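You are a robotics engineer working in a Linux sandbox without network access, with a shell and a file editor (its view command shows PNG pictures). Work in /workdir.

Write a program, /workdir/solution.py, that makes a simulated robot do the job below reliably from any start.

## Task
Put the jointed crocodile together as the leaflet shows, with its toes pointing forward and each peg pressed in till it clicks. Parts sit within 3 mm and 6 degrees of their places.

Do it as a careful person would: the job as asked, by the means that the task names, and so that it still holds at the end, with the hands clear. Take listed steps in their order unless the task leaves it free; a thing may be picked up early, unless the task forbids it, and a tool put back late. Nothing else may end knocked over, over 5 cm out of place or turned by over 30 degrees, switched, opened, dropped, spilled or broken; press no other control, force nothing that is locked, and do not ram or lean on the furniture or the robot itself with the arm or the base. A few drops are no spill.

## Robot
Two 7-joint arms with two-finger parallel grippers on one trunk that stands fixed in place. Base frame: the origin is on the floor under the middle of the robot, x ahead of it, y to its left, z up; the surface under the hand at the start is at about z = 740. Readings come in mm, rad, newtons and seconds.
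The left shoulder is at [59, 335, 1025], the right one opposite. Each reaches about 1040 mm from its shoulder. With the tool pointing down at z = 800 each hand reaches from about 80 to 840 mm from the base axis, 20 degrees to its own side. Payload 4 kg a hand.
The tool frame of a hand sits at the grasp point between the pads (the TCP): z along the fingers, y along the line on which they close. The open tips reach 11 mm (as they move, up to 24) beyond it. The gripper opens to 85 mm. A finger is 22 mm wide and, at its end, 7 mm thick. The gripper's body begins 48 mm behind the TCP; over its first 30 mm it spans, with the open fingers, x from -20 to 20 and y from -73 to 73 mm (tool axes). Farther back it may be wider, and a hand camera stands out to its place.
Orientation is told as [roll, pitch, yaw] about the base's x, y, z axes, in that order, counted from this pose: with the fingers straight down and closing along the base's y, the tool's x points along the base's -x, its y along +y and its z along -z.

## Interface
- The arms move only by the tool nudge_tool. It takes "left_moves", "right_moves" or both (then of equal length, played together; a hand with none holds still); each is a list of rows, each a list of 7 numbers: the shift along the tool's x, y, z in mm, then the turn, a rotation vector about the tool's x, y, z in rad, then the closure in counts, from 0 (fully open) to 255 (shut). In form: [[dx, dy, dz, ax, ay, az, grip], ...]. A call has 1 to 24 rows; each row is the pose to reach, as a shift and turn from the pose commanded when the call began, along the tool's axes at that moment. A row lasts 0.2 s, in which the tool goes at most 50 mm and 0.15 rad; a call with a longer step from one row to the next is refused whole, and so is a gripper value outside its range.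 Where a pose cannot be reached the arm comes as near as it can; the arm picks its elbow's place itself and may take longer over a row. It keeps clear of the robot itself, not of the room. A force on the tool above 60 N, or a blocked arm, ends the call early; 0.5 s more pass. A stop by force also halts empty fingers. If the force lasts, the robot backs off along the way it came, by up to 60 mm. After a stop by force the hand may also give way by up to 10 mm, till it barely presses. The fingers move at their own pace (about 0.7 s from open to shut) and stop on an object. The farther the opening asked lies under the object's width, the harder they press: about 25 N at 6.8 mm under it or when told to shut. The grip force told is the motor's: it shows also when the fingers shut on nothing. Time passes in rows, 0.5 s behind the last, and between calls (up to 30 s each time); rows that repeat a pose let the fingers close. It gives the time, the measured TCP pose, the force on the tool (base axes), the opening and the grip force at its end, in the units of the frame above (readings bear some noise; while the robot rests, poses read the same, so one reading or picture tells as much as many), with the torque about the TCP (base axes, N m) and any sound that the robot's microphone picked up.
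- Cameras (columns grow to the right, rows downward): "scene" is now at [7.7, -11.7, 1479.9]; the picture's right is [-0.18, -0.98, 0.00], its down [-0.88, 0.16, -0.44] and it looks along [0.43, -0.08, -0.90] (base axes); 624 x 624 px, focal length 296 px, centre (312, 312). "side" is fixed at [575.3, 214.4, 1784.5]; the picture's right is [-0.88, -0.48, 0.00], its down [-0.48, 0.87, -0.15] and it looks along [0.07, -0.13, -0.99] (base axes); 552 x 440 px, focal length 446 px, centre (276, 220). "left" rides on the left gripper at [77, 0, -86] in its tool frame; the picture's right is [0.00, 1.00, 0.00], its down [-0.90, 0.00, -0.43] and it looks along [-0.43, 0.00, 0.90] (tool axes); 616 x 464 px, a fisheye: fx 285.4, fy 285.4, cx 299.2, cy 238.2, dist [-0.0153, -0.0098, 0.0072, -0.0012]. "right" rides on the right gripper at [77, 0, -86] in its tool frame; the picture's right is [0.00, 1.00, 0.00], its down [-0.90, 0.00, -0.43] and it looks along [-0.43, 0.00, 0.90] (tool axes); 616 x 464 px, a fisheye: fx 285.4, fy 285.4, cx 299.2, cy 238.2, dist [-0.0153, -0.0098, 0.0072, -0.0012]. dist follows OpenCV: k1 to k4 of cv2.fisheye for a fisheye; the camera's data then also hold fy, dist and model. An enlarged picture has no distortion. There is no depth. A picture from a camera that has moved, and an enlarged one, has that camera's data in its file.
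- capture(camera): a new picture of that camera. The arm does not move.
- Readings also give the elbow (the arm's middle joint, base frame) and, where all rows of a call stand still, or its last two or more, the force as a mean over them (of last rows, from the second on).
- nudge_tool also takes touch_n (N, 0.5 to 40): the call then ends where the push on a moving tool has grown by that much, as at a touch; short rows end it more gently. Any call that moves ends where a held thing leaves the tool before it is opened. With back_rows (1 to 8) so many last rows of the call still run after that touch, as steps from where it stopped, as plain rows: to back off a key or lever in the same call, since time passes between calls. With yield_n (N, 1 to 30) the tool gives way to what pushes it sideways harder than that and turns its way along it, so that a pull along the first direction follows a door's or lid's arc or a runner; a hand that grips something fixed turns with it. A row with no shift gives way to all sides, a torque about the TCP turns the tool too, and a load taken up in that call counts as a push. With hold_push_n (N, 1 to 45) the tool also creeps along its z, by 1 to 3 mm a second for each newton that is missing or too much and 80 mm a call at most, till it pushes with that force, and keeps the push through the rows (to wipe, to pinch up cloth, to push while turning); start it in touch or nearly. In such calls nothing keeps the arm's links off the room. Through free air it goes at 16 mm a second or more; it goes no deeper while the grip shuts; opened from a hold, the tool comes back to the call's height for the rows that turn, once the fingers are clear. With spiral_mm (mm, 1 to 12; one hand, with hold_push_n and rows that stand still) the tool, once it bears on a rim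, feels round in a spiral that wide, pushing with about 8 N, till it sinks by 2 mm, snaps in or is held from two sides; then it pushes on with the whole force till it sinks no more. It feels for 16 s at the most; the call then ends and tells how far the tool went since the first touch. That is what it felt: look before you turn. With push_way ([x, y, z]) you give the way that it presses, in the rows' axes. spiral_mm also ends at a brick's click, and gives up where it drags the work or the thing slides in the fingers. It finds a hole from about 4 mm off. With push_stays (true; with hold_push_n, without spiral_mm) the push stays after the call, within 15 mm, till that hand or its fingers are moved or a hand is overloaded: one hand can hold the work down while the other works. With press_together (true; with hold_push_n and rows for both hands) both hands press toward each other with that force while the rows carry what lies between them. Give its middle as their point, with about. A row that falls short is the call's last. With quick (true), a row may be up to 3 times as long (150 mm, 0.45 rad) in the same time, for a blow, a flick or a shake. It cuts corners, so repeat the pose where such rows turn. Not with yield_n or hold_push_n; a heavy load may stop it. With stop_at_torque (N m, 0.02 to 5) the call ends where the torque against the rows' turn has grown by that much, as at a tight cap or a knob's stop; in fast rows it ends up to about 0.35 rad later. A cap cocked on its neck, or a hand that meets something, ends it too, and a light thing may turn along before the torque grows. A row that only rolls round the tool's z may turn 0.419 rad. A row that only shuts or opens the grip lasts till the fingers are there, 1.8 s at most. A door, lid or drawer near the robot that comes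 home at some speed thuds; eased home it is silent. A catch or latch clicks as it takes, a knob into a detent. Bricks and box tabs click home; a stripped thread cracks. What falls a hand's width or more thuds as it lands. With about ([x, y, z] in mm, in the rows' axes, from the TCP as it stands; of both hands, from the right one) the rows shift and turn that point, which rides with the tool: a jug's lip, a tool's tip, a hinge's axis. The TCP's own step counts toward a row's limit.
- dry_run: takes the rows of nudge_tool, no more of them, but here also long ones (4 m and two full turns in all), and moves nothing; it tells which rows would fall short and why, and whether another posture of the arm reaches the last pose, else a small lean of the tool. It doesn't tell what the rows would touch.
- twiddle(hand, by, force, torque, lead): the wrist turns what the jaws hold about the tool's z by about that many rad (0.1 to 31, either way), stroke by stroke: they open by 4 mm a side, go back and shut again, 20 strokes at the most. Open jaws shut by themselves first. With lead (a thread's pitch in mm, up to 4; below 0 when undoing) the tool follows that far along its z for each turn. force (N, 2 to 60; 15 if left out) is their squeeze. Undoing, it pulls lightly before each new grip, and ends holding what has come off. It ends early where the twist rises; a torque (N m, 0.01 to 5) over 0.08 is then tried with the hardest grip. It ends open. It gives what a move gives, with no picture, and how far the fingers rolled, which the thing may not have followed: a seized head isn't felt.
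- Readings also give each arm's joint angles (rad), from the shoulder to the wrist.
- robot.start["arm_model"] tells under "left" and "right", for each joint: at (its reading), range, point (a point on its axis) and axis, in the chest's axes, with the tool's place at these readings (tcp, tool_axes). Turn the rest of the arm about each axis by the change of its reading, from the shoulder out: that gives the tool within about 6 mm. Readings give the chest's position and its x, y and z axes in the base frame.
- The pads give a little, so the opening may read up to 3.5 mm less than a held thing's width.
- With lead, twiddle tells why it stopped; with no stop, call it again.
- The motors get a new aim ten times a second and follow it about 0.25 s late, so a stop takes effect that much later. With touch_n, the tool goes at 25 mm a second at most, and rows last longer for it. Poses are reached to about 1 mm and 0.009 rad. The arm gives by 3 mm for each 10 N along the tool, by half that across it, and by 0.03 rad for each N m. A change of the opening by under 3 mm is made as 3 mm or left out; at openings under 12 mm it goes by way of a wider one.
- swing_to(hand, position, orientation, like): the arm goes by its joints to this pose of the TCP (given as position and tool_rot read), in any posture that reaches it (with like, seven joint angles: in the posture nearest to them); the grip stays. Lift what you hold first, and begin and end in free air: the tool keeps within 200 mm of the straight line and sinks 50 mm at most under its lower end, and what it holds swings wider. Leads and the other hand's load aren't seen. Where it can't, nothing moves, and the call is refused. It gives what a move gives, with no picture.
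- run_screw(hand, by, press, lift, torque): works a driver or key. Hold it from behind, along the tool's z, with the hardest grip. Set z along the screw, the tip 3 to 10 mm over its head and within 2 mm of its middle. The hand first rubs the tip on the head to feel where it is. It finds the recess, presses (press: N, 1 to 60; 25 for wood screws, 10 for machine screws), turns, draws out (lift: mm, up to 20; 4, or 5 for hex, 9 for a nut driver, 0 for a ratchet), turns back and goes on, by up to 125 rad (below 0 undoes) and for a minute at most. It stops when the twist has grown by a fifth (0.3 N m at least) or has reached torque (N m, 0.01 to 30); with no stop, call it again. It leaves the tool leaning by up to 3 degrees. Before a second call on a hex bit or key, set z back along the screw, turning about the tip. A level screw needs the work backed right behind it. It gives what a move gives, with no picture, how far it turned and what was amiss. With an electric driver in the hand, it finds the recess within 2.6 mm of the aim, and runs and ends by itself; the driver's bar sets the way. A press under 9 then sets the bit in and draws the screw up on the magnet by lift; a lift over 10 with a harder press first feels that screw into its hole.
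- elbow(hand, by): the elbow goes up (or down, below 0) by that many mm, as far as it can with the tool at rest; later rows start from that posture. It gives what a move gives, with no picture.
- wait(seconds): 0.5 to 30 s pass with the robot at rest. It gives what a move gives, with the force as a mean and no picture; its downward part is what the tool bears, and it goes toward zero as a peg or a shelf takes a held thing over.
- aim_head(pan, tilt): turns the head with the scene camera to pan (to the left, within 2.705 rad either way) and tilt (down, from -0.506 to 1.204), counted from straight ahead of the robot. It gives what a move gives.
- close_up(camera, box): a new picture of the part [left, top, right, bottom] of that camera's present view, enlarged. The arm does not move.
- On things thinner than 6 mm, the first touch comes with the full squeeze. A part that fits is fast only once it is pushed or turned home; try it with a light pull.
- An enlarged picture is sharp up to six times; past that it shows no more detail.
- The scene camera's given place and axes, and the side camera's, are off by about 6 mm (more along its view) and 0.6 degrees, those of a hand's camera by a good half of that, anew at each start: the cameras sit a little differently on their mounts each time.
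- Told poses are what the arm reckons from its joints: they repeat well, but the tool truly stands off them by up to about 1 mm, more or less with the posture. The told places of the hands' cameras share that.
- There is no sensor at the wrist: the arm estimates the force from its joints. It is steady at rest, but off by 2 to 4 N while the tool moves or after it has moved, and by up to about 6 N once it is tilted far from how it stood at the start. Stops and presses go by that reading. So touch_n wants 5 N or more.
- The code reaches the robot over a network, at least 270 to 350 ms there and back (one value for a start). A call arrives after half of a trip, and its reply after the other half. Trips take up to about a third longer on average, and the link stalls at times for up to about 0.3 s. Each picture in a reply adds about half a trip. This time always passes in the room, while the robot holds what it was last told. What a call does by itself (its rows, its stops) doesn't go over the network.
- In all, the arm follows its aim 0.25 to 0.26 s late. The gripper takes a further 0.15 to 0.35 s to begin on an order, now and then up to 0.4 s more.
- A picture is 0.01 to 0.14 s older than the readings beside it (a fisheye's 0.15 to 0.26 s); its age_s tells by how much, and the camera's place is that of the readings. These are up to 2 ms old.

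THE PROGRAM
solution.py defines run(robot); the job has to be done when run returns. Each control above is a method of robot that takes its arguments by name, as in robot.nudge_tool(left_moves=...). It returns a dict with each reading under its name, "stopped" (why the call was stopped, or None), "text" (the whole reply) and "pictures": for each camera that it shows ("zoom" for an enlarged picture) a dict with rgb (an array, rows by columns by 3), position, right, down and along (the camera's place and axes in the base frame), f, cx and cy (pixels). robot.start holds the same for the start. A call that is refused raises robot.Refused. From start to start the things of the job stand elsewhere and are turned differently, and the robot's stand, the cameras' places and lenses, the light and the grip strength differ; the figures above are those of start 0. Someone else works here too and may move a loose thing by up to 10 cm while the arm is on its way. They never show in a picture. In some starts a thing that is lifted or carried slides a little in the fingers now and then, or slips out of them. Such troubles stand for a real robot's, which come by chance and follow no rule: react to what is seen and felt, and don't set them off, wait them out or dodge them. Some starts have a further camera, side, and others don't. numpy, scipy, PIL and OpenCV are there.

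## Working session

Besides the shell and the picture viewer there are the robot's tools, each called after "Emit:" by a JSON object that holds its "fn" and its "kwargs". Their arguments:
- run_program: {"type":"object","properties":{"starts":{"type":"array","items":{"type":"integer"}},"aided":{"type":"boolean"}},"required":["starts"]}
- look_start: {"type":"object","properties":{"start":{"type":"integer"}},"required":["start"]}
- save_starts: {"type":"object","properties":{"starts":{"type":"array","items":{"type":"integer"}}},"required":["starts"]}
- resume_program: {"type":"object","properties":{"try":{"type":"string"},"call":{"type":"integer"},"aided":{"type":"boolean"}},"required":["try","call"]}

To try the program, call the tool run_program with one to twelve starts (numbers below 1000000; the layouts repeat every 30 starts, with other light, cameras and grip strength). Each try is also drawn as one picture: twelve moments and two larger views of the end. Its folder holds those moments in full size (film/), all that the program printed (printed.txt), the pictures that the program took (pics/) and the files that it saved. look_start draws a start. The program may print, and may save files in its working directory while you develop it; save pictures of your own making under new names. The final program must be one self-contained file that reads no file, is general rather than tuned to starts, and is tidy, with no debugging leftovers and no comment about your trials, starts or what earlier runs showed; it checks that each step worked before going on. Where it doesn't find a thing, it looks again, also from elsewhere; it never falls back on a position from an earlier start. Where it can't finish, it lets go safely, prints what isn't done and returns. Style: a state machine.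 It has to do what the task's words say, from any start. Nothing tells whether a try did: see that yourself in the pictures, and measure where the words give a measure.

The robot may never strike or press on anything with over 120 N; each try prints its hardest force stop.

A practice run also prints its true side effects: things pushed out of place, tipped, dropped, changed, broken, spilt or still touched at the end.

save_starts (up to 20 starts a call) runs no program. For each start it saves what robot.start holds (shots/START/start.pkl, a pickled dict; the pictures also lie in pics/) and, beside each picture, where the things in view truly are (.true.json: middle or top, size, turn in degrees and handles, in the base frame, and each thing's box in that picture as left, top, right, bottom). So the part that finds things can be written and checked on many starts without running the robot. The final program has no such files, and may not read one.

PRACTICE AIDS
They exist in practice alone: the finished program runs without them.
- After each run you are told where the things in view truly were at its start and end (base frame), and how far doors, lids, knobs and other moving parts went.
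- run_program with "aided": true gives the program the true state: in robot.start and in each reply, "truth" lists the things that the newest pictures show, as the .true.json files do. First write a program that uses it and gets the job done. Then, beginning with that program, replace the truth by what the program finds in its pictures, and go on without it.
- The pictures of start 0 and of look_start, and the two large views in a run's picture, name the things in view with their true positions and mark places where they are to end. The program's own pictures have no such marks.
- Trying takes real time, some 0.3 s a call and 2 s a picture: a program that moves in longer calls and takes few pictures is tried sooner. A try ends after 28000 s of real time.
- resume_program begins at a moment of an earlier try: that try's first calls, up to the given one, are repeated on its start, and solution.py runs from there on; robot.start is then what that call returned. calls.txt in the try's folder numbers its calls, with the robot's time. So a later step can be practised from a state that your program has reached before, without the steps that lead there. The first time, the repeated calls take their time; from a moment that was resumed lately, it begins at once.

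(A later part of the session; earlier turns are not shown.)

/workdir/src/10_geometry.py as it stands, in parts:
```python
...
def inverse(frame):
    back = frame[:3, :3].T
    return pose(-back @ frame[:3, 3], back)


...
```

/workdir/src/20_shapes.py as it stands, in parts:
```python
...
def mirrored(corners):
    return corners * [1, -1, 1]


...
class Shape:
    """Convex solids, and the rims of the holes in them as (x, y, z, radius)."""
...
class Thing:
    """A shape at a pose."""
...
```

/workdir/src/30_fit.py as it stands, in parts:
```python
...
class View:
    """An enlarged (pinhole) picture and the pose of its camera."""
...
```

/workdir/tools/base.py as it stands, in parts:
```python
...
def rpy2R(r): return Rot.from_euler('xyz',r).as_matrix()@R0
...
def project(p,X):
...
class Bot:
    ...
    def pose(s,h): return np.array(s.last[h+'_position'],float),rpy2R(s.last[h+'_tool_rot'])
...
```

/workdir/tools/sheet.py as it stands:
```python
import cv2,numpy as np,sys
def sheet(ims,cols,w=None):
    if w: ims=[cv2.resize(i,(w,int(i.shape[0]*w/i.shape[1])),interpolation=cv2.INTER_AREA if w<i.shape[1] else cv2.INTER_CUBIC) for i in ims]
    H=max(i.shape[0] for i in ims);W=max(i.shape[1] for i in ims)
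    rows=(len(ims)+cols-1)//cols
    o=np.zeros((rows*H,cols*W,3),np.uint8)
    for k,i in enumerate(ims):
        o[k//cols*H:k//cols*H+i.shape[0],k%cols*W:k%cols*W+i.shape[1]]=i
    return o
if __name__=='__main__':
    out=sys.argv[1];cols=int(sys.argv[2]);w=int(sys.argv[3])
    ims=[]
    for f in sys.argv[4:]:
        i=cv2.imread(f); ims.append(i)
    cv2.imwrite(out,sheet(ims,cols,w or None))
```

View /workdir/view/a.png

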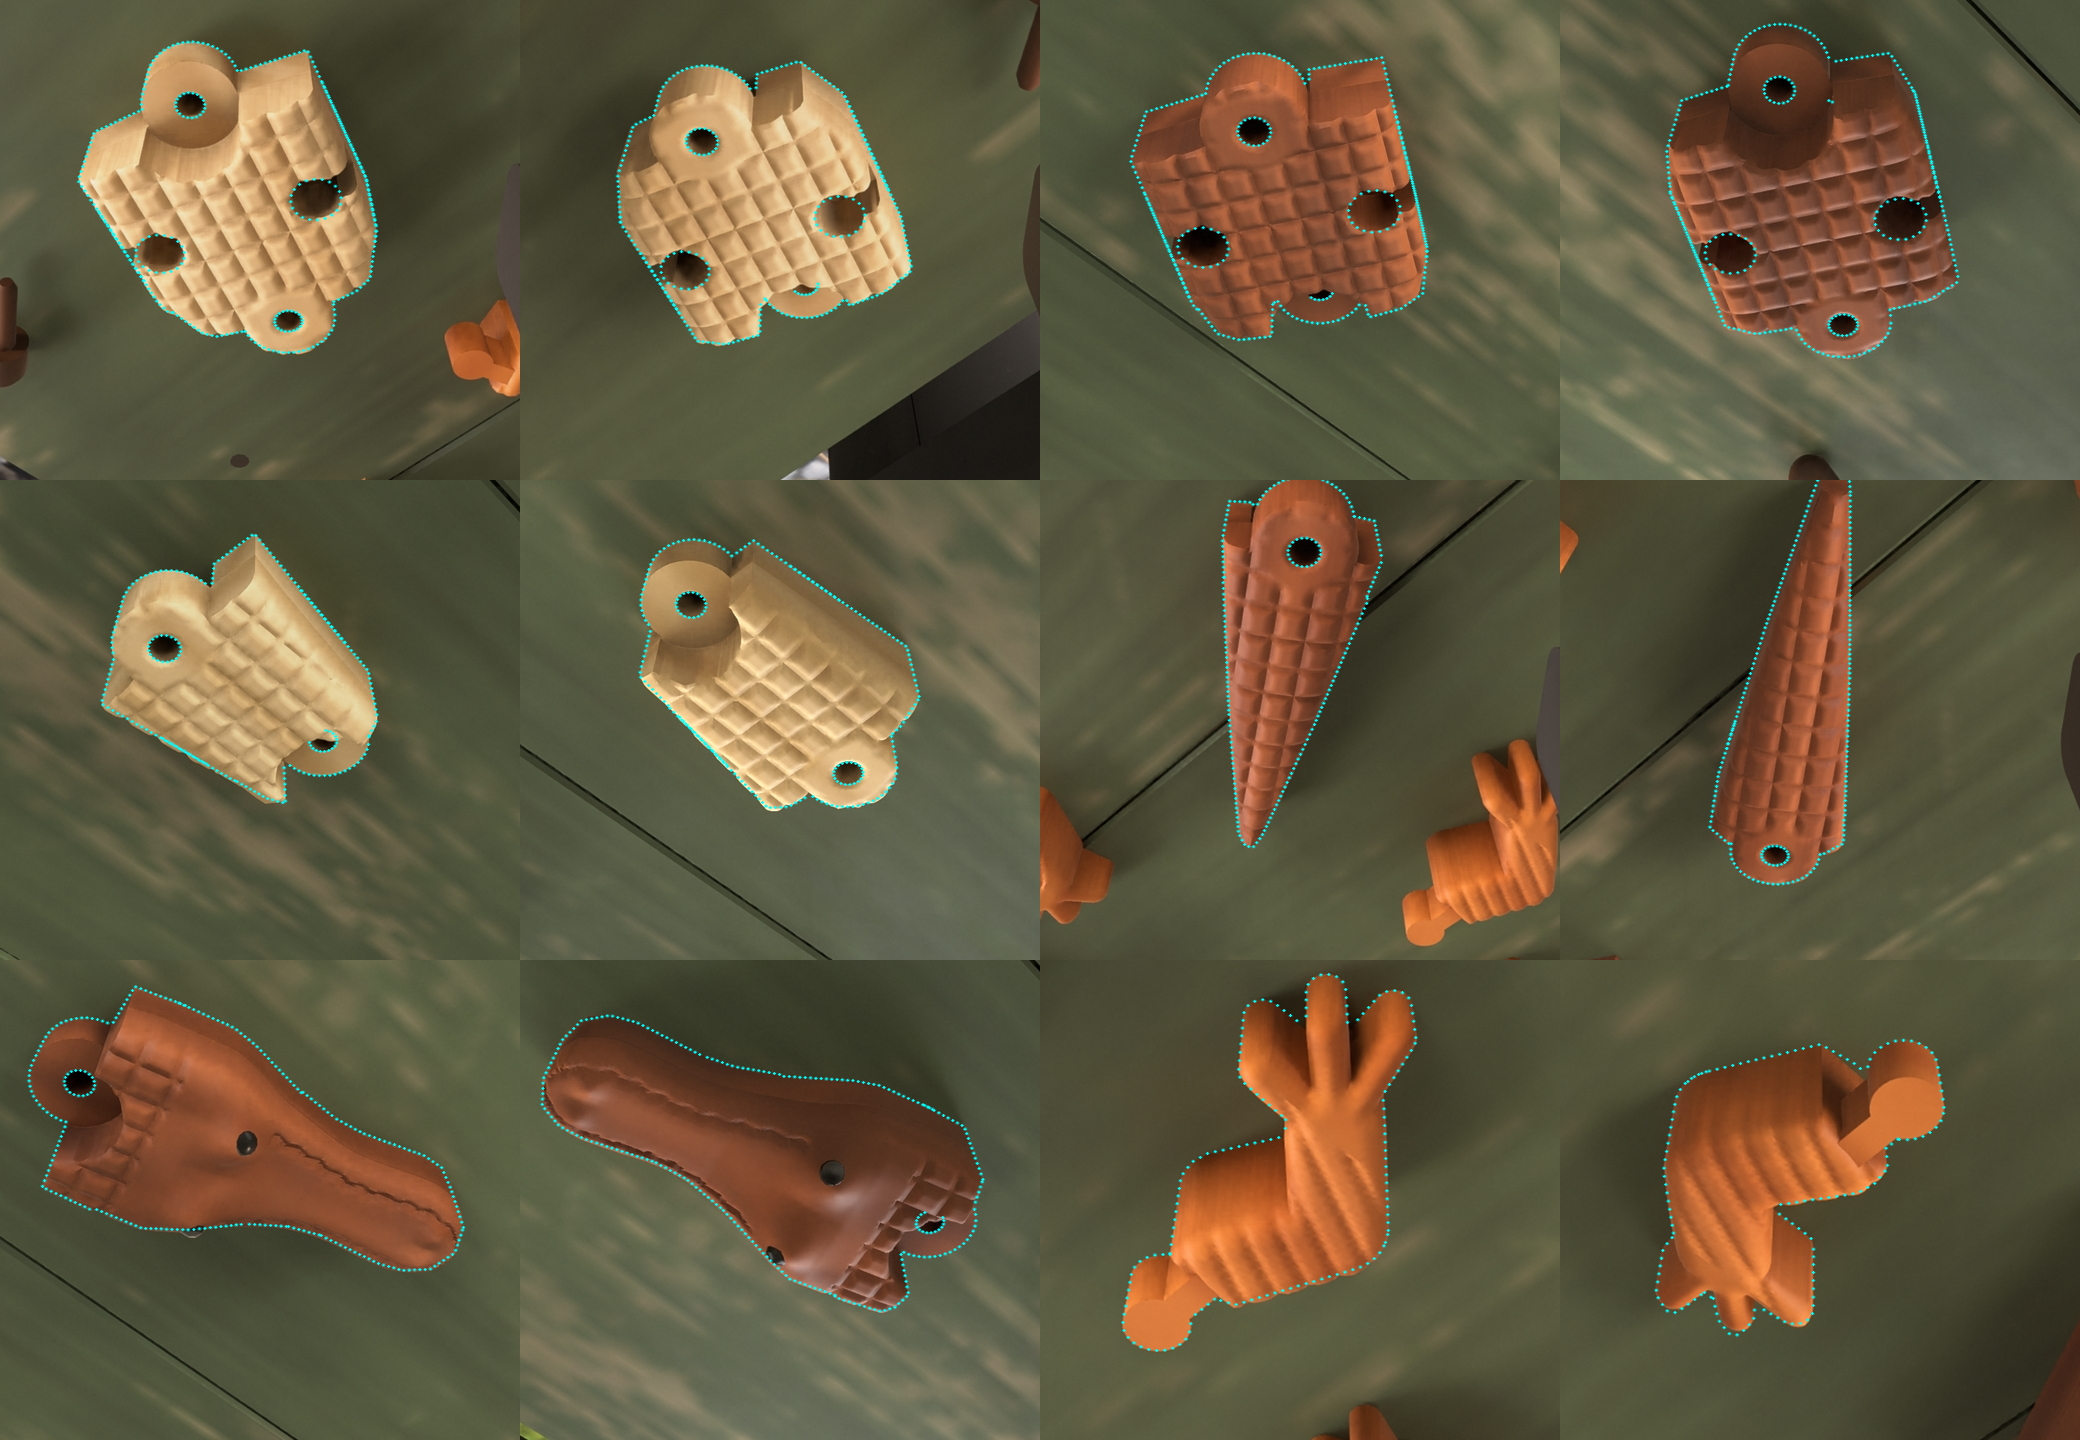

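```bash
cd /workdir
cat >> src/20_shapes.py <<'E'
def tip_reach(gap):
    """How far the fingertips reach beyond the TCP at this opening."""
    return np.sqrt(57.15 ** 2 - (gap / 2 - 5.5) ** 2) - 32.8


def block(x, ys, zs):
    return np.array([(side * x, y, z) for side in (1, -1) for y in ys for z in zs], float)


def gripper(frame, gap):
    """The fingers and the gripper's body, a little oversize, as a thing at the tool's pose."""
    tip, inner = tip_reach(gap), gap / 2
    pad = block(11.5, (inner, inner + 8), (tip + 0.5, tip - 38))
    knuckle = np.vstack([block(8, (inner + 7,), (tip - 8,)), block(14, (inner + 1, inner + 18), (tip - 38,)),
                         block(14, (inner + 1, inner + 33), (tip - 55,))])
    links = np.vstack([block(20, (inner + 2, inner + 35), (tip - 42,)), block(20, (0, 70), (-70,))])
    solids = [pad, knuckle, links]
    solids += [mirrored(solid) for solid in solids] + [block(24, (-45, 45), (-46, -80))]
    return Thing("gripper", frame, Shape("plastic", solids))


E
cat > tools/t1.py <<'E'
import sys,glob,json; sys.path.insert(0,'/workdir/tools')
from sheet import sheet
for f in('10_geometry','20_shapes','30_fit'): exec(open(f'src/{f}.py').read())
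import pickle
from base import rpy2R
st=pickle.load(open('shots/25/start.pkl','rb')); p=st['pictures']['right']
A=lambda p:np.stack([p[k] for k in('right','down','along')],1)
mount=inverse(pose(st['right_position'],rpy2R(st['right_tool_rot'])))@pose(p['position'],A(p)); print(mount.round(3))
mount=mount@pose([4.25,-.28,-4.99],np.array([-.67,-.33,-.23])/200)
ims=[]
for f,gap in zip(sorted(glob.glob('runs/008_start25/pics/*zoom.json')),(85.2,55.2,35.2,18.4,0)):
    q=json.load(open(f)); q['rgb']=cv2.imread(f[:-4]+'png'); v=View(q,mount); g=gripper(np.eye(4),gap)
    im=(255*(q['rgb']/255.)**.6).astype(np.uint8)
    for s in g.shape.solids: cv2.polylines(im,[cv2.convexHull(np.clip(v.project(s),-5000,5000).astype(np.int32))],True,(0,255,255),1)
    ims.append(im)
cv2.imwrite('view/a.png',sheet([ims[0],ims[2],ims[3]],3))
E
python3 tools/t1.py
```

```text
[[-1.00e-03 -9.02e-01 -4.32e-01  7.64e+01]
 [ 1.00e+00 -0.00e+00 -2.00e-03 -3.19e-01]
 [ 2.00e-03 -4.32e-01  9.02e-01 -8.60e+01]
 [ 0.00e+00  0.00e+00  0.00e+00  1.00e+00]]
```

```bash
cd /workdir && ls -la . src tools data runs view && cat src/10_geometry.py src/20_shapes.py
```

```text
.:
total 52
drwxr-xr-x 10 agent agent 4096 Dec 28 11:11 .
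drwxr-xr-x 22 root  root  4096 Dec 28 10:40 ..
drwxr-xr-x  2 agent agent 4096 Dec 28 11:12 data
drwxr-xr-x  2 agent agent 4096 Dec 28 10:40 pics
drwxr-xr-x  8 agent agent 4096 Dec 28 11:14 runs
drwxr-xr-x 32 agent agent 4096 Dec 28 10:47 shots
-rw-r--r--  1 agent agent 4885 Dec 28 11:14 solution.py
drwxr-xr-x  2 agent agent 4096 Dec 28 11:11 src
drwxr-xr-x  3 agent agent 4096 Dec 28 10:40 start0
drwxr-xr-x  2 agent agent 4096 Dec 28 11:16 tools
drwxr-xr-x  2 agent agent 4096 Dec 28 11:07 view

data:
total 76112
drwxr-xr-x  2 agent agent     4096 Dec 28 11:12 .
drwxr-xr-x 10 agent agent     4096 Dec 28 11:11 ..
-rw-r--r--  1 agent agent    15586 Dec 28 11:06 cams.pkl
-rw-r--r--  1 agent agent 18330979 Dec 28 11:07 hm.pkl
-rw-r--r--  1 agent agent  2067680 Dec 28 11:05 matches.npy
-rw-r--r--  1 agent agent     5640 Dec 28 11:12 model.pkl
-rw-r--r--  1 agent agent 57500810 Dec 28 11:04 orbit.pkl

runs:
total 32
drwxr-xr-x  8 agent agent 4096 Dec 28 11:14 .
drwxr-xr-x 10 agent agent 4096 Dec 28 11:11 ..
drwxr-xr-x  3 agent agent 4096 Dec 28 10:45 002_start1
drwxr-xr-x  4 agent agent 4096 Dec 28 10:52 004_start25
drwxr-xr-x  4 agent agent 4096 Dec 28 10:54 005_start25
drwxr-xr-x  4 agent agent 4096 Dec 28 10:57 006_start25
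drwxr-xr-x  4 agent agent 4096 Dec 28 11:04 007_start25
drwxr-xr-x  4 agent agent 4096 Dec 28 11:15 008_start25

src:
total 28
drwxr-xr-x  2 agent agent 4096 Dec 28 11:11 .
drwxr-xr-x 10 agent agent 4096 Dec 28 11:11 ..
-rw-r--r--  1 agent agent 1259 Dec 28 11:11 10_geometry.py
-rw-r--r--  1 agent agent 7630 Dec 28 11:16 20_shapes.py
-rw-r--r--  1 agent agent 7731 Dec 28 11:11 30_fit.py

tools:
total 60
drwxr-xr-x  2 agent agent 4096 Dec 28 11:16 .
drwxr-xr-x 10 agent agent 4096 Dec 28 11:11 ..
-rw-r--r--  1 agent agent 1845 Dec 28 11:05 ba.py
-rw-r--r--  1 agent agent 2134 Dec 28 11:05 ba2.py
-rw-r--r--  1 agent agent 2862 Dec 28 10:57 base.py
-rw-r--r--  1 agent agent 2023 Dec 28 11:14 exp1.py
-rw-r--r--  1 agent agent 4721 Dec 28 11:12 fitmodel.py
-rw-r--r--  1 agent agent 1545 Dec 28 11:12 fitpeg.py
-rw-r--r--  1 agent agent 1716 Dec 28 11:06 hull.py
-rw-r--r--  1 agent agent  545 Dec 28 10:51 lay.py
-rw-r--r--  1 agent agent 2392 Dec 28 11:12 model0.py
-rw-r--r--  1 agent agent  573 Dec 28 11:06 orb.py
-rw-r--r--  1 agent agent  666 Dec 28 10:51 sheet.py
-rw-r--r--  1 agent agent  989 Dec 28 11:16 t1.py

view:
total 7608
drwxr-xr-x  2 agent agent    4096 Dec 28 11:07 .
drwxr-xr-x 10 agent agent    4096 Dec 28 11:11 ..
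-rw-r--r--  1 agent agent 1459705 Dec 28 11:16 a.png
-rw-r--r--  1 agent agent 1314753 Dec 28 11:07 b.png
-rw-r--r--  1 agent agent 1814448 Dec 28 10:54 c.png
-rw-r--r--  1 agent agent  548945 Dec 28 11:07 h_chest.png
-rw-r--r--  1 agent agent  509092 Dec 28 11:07 h_head.png
-rw-r--r--  1 agent agent  537456 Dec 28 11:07 h_hip.png
-rw-r--r--  1 agent agent  303186 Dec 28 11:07 h_lleg.png
-rw-r--r--  1 agent agent  307809 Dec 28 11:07 h_rleg.png
-rw-r--r--  1 agent agent  486405 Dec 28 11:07 h_tail.png
-rw-r--r--  1 agent agent  479147 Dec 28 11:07 h_upper.png
import cv2
import numpy as np
from scipy.spatial import ConvexHull
from scipy.spatial.transform import Rotation

# ---------------------------------------------------------------------------
# Poses: 4 x 4 matrices, lengths in mm
# ---------------------------------------------------------------------------


def pose(position=(0, 0, 0), turn=(0, 0, 0)):
    """The pose with this position and rotation (a matrix or a rotation vector)."""
    turn = np.asarray(turn, float)
    result = np.eye(4)
    result[:3, :3] = turn if turn.ndim == 2 else Rotation.from_rotvec(turn).as_matrix()
    result[:3, 3] = position
    return result


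def flat(x, y, z, yaw):
    return pose((x, y, z), (0, 0, yaw))


def inverse(frame):
    back = frame[:3, :3].T
    return pose(-back @ frame[:3, 3], back)


def apply(frame, points):
    return np.asarray(points, float) @ frame[:3, :3].T + frame[:3, 3]


def turn_of(frame):
    return Rotation.from_matrix(frame[:3, :3]).as_rotvec()


def yaw_of(frame):
    return np.arctan2(frame[1, 0], frame[0, 0])


def wrap(angle):
    return (angle + np.pi) % (2 * np.pi) - np.pi


def length(vector):
    return np.linalg.norm(vector, axis=-1)


def unit(vector):
    return vector / np.maximum(length(vector), 1e-9)[..., None]


# ---------------------------------------------------------------------------
# The parts' shapes. Each is a union of convex solids. A part's x runs toward
# the tail and its z up; its origin lies on the table under its front hole (the
# head's only hole, a leg's knob). A peg's origin is under its head.
# ---------------------------------------------------------------------------


def circle(x, y, z, radius, count):
    angles = np.arange(count) * 2 * np.pi / count
    return np.c_[x + radius * np.cos(angles), y + radius * np.sin(angles), np.full(count, z)]


def posts(bottom, *rows):
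    """The corners of a solid spanned by upright posts (x, y, top[, radius])."""
    tops = np.vstack([circle(*row, 32) if len(row) == 4 else [row] for row in rows])
    return np.vstack([tops, tops * [1, 1, 0] + [0, 0, bottom]])


def mirrored(corners):
    return corners * [1, -1, 1]


def whole(corners):
    return np.vstack([corners, mirrored(corners)])


def turned(*profile):
    """The corners of a solid of revolution with this profile of (z, radius)."""
    return np.vstack([circle(0, 0, z, radius, 32) for z, radius in profile])


class Shape:
    """Convex solids, and the rims of the holes in them as (x, y, z, radius)."""

    def __init__(self, wood, solids, holes=()):
        self.wood = wood
        self.solids = solids
        self.holes = holes
        self.faces = [np.unique(ConvexHull(solid).equations.round(5), axis=0) for solid in solids]
        self.corners = np.vstack(solids)
        self.middle = (self.corners.min(0) + self.corners.max(0)) / 2
        self.radius = length(self.corners - self.middle).max()

    def depth(self, eye, rays):
        """How far along each ray the shape begins; infinite where the ray misses it."""
        nearest = np.full(len(rays), np.inf)
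        close = length(np.cross(rays, self.middle - eye)) < self.radius
        if close.any():
            for faces in self.faces:
                slope = rays[close] @ faces[:, :3].T
                reach = -(faces[:, :3] @ eye + faces[:, 3]) / np.where(slope == 0, 1e-12, slope)
                enter = np.where(slope < 0, reach, -np.inf).max(1)
                leave = np.where(slope < 0, np.inf, reach).min(1)
                hit = (enter < leave) & (leave > 0)
                nearest[close] = np.minimum(nearest[close], np.where(hit, enter, np.inf))
        return nearest


class Thing:
    """A shape at a pose."""

    def __init__(self, kind, frame, shape=None):
        self.kind = kind
        self.frame = frame
        self.shape = shape or SHAPES[kind]

    @property
    def middle(self):
        return apply(self.frame, self.shape.middle)

    def at(self, frame):
        return Thing(self.kind, frame, self.shape)

    def depth(self, eye, rays):
        return self.shape.depth(apply(inverse(self.frame), eye), rays @ self.frame[:3, :3])


def body(wood, pitch, socket, middle, flank):
    """A body piece: its upper lug, its middle, its two flanks, and its lower lug if it has one."""
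    solids = [whole(posts(10.2, (0, 0, 22.5, 11), (0, 0, 23.5, 8), (12, 11, 22.5))),
              whole(posts(0, *middle)), posts(0, *flank), mirrored(posts(0, *flank))]
    holes = [(0, 0, 23.4, 3.3)]
    if pitch:
        solids.append(posts(0, (pitch, 0, 10, 11)))
        holes.append((pitch, 0, 10, 3.3))
    if socket:
        holes += [(socket, side * SOCKET_Y, 22.9, 5.5) for side in (1, -1)]
    return Shape(wood, solids, holes)


def head():
    cheek = posts(0, (-14, 23, 19.8), (-2.1, 22.1, 19.7), (-1.3, 11.5, 23.2), (-14, 11.5, 23.5), (-1.8, 17, 22.7))
    sections = [
        [(-96.2, 0.6, 14.8), (-94.1, 7.3, 14.6), (-88.9, 11.4, 13.6), (-83, 12.5, 13.1), (-66, 11.3, 12.9),
         (-90, 5, 18), (-66, 7, 18)],
        [(-66, 11.3, 12.9), (-58, 12.1, 13.4), (-66, 7, 18), (-58, 7.5, 18)],
        [(-58, 12.1, 13.4), (-48, 14.8, 15), (-58, 7.5, 18), (-48, 10, 20)],
        [(-48, 14.8, 15), (-32.3, 21.2, 17.9), (-26.1, 22.9, 19.6), (-11.5, 22.9, 19.1), (-34, 13, 26),
         (-11.5, 16, 23.6)]]
    solids = [whole(posts(0, *rows)) for rows in sections]
    return Shape("red", solids + [cheek, mirrored(cheek), posts(0, (0, 0, 10, 11))], [(0, 0, 10, 3.3)])


def leg(side):
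    elbow = [(9.4, 28.8, 16, 7), (9, 28.5, 18.5, 4.8), (-0.1, 26.7, 16.2)]
    solids = [
        posts(10.6, (0, 0, 20.4, 5)),
        posts(10.6, (-2.6, 0, 20.4), (2.6, 0, 20.4), (-2.6, 11, 20.3), (2.6, 11, 20.3)),
        posts(0, (-6.4, 9.7, 18.1), (-7.1, 13, 18), (-6.5, 15.9, 18), (6.6, 9.8, 18.5), (0, 13.1, 19.8, 4.5), *elbow),
        posts(0, (-9.4, 36.9, 15.2), (-0.3, 47.4, 13.4), (-4.5, 41.5, 16.9, 4), *elbow),
        posts(0, (-17.5, 40.1, 14.5, 2.9), (-5, 40.4, 15.8, 3), (-17.2, 40, 16.4, 1.3)),
        posts(0, (-13.9, 49.7, 11.1, 2.9), (-5, 41.5, 15.3, 3), (-13.8, 49.6, 14.2, 1.3)),
        posts(0, (-5.1, 54.7, 8.9, 2.8), (-3.1, 42, 14, 2.9), (-5.1, 54.5, 12.1, 1.3))]
    return Shape("orange", [solid * [1, side, 1] for solid in solids])


PITCH = {"head": 0, "chest": 56, "hip": 56, "upper tail": 50}
SOCKET_X = {"chest": 30, "hip": 26}
SOCKET_Y = 19
LUG_TOP = 23.4
PEG_SHAFT, PEG_HEAD, PEG_RADIUS = 21.5, 13.4, 6.5

SHAPES = {
    "head": head(),
    "chest": body("tan", PITCH["chest"], SOCKET_X["chest"],
                  [(11.4, 26.2, 20.7), (14.4, 27.9, 19.5), (44.5, 27.9, 19.5), (11.5, 18, 23.5), (44.5, 18, 23.5)],
                  [(1.3, 11.3, 23.4), (2.1, 21.7, 20.6), (14.2, 27.9, 19.2), (53.5, 27.9, 19.7), (54.7, 11.5, 23),
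                   (54, 20, 23.3), (1.9, 18, 22.9)]),
    "hip": body("red", PITCH["hip"], SOCKET_X["hip"],
                [(11.5, 27.9, 19.6), (42, 27.9, 19), (44.5, 27, 20.6), (11.5, 18, 23.5), (44.5, 18, 23.5)],
                [(1.4, 11.3, 22.8), (2.6, 27.9, 19.5), (42.1, 27.9, 19), (53.6, 24.5, 20.2), (54.7, 11.5, 23.1),
                 (54.1, 19, 23), (2, 20, 23.1)]),
    "upper tail": body("tan", PITCH["upper tail"], None,
                       [(11.5, 21.9, 18.7), (38.5, 18.5, 18.3), (11.5, 16, 22.9), (38.5, 13, 23.1)],
                       [(1.4, 11.3, 23.4), (2.1, 23.3, 19.1), (48.3, 17.2, 17.7), (48.7, 11.6, 22.8), (1.7, 17, 22.8)]),
    "tail tip": body("red", None, None,
                     [(11.5, 15.5, 19.6), (50.1, 10.2, 15.1), (93, 3.1, 10.3), (11.5, 8, 23.5), (35, 8, 21.2),
                      (60, 5, 17.5), (92.9, 1, 14.3)],
                     [(1.3, 11.4, 22.7), (1.8, 16.8, 18.8), (20.1, 14.3, 16.8), (20, 9, 21)]),
    "right leg": leg(1),
    "left leg": leg(-1),
    "peg": Shape("dark", [turned((0, PEG_RADIUS), (9.2, PEG_RADIUS), (12, 4.6), (PEG_HEAD, 1.3)),
                          turned((0, 3), (-19, 3), (-PEG_SHAFT, 1.65))]),
}


def tip_reach(gap):
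    """How far the fingertips reach beyond the TCP at this opening."""
    return np.sqrt(57.15 ** 2 - (gap / 2 - 5.5) ** 2) - 32.8


def block(x, ys, zs):
    return np.array([(side * x, y, z) for side in (1, -1) for y in ys for z in zs], float)


def gripper(frame, gap):
    """The fingers and the gripper's body, a little oversize, as a thing at the tool's pose."""
    tip, inner = tip_reach(gap), gap / 2
    pad = block(11.5, (inner, inner + 8), (tip + 0.5, tip - 38))
    knuckle = np.vstack([block(8, (inner + 7,), (tip - 8,)), block(14, (inner + 1, inner + 18), (tip - 38,)),
                         block(14, (inner + 1, inner + 33), (tip - 55,))])
    links = np.vstack([block(20, (inner + 2, inner + 35), (tip - 42,)), block(20, (0, 70), (-70,))])
    solids = [pad, knuckle, links]
    solids += [mirrored(solid) for solid in solids] + [block(24, (-45, 45), (-46, -80))]
    return Thing("gripper", frame, Shape("plastic", solids))
```

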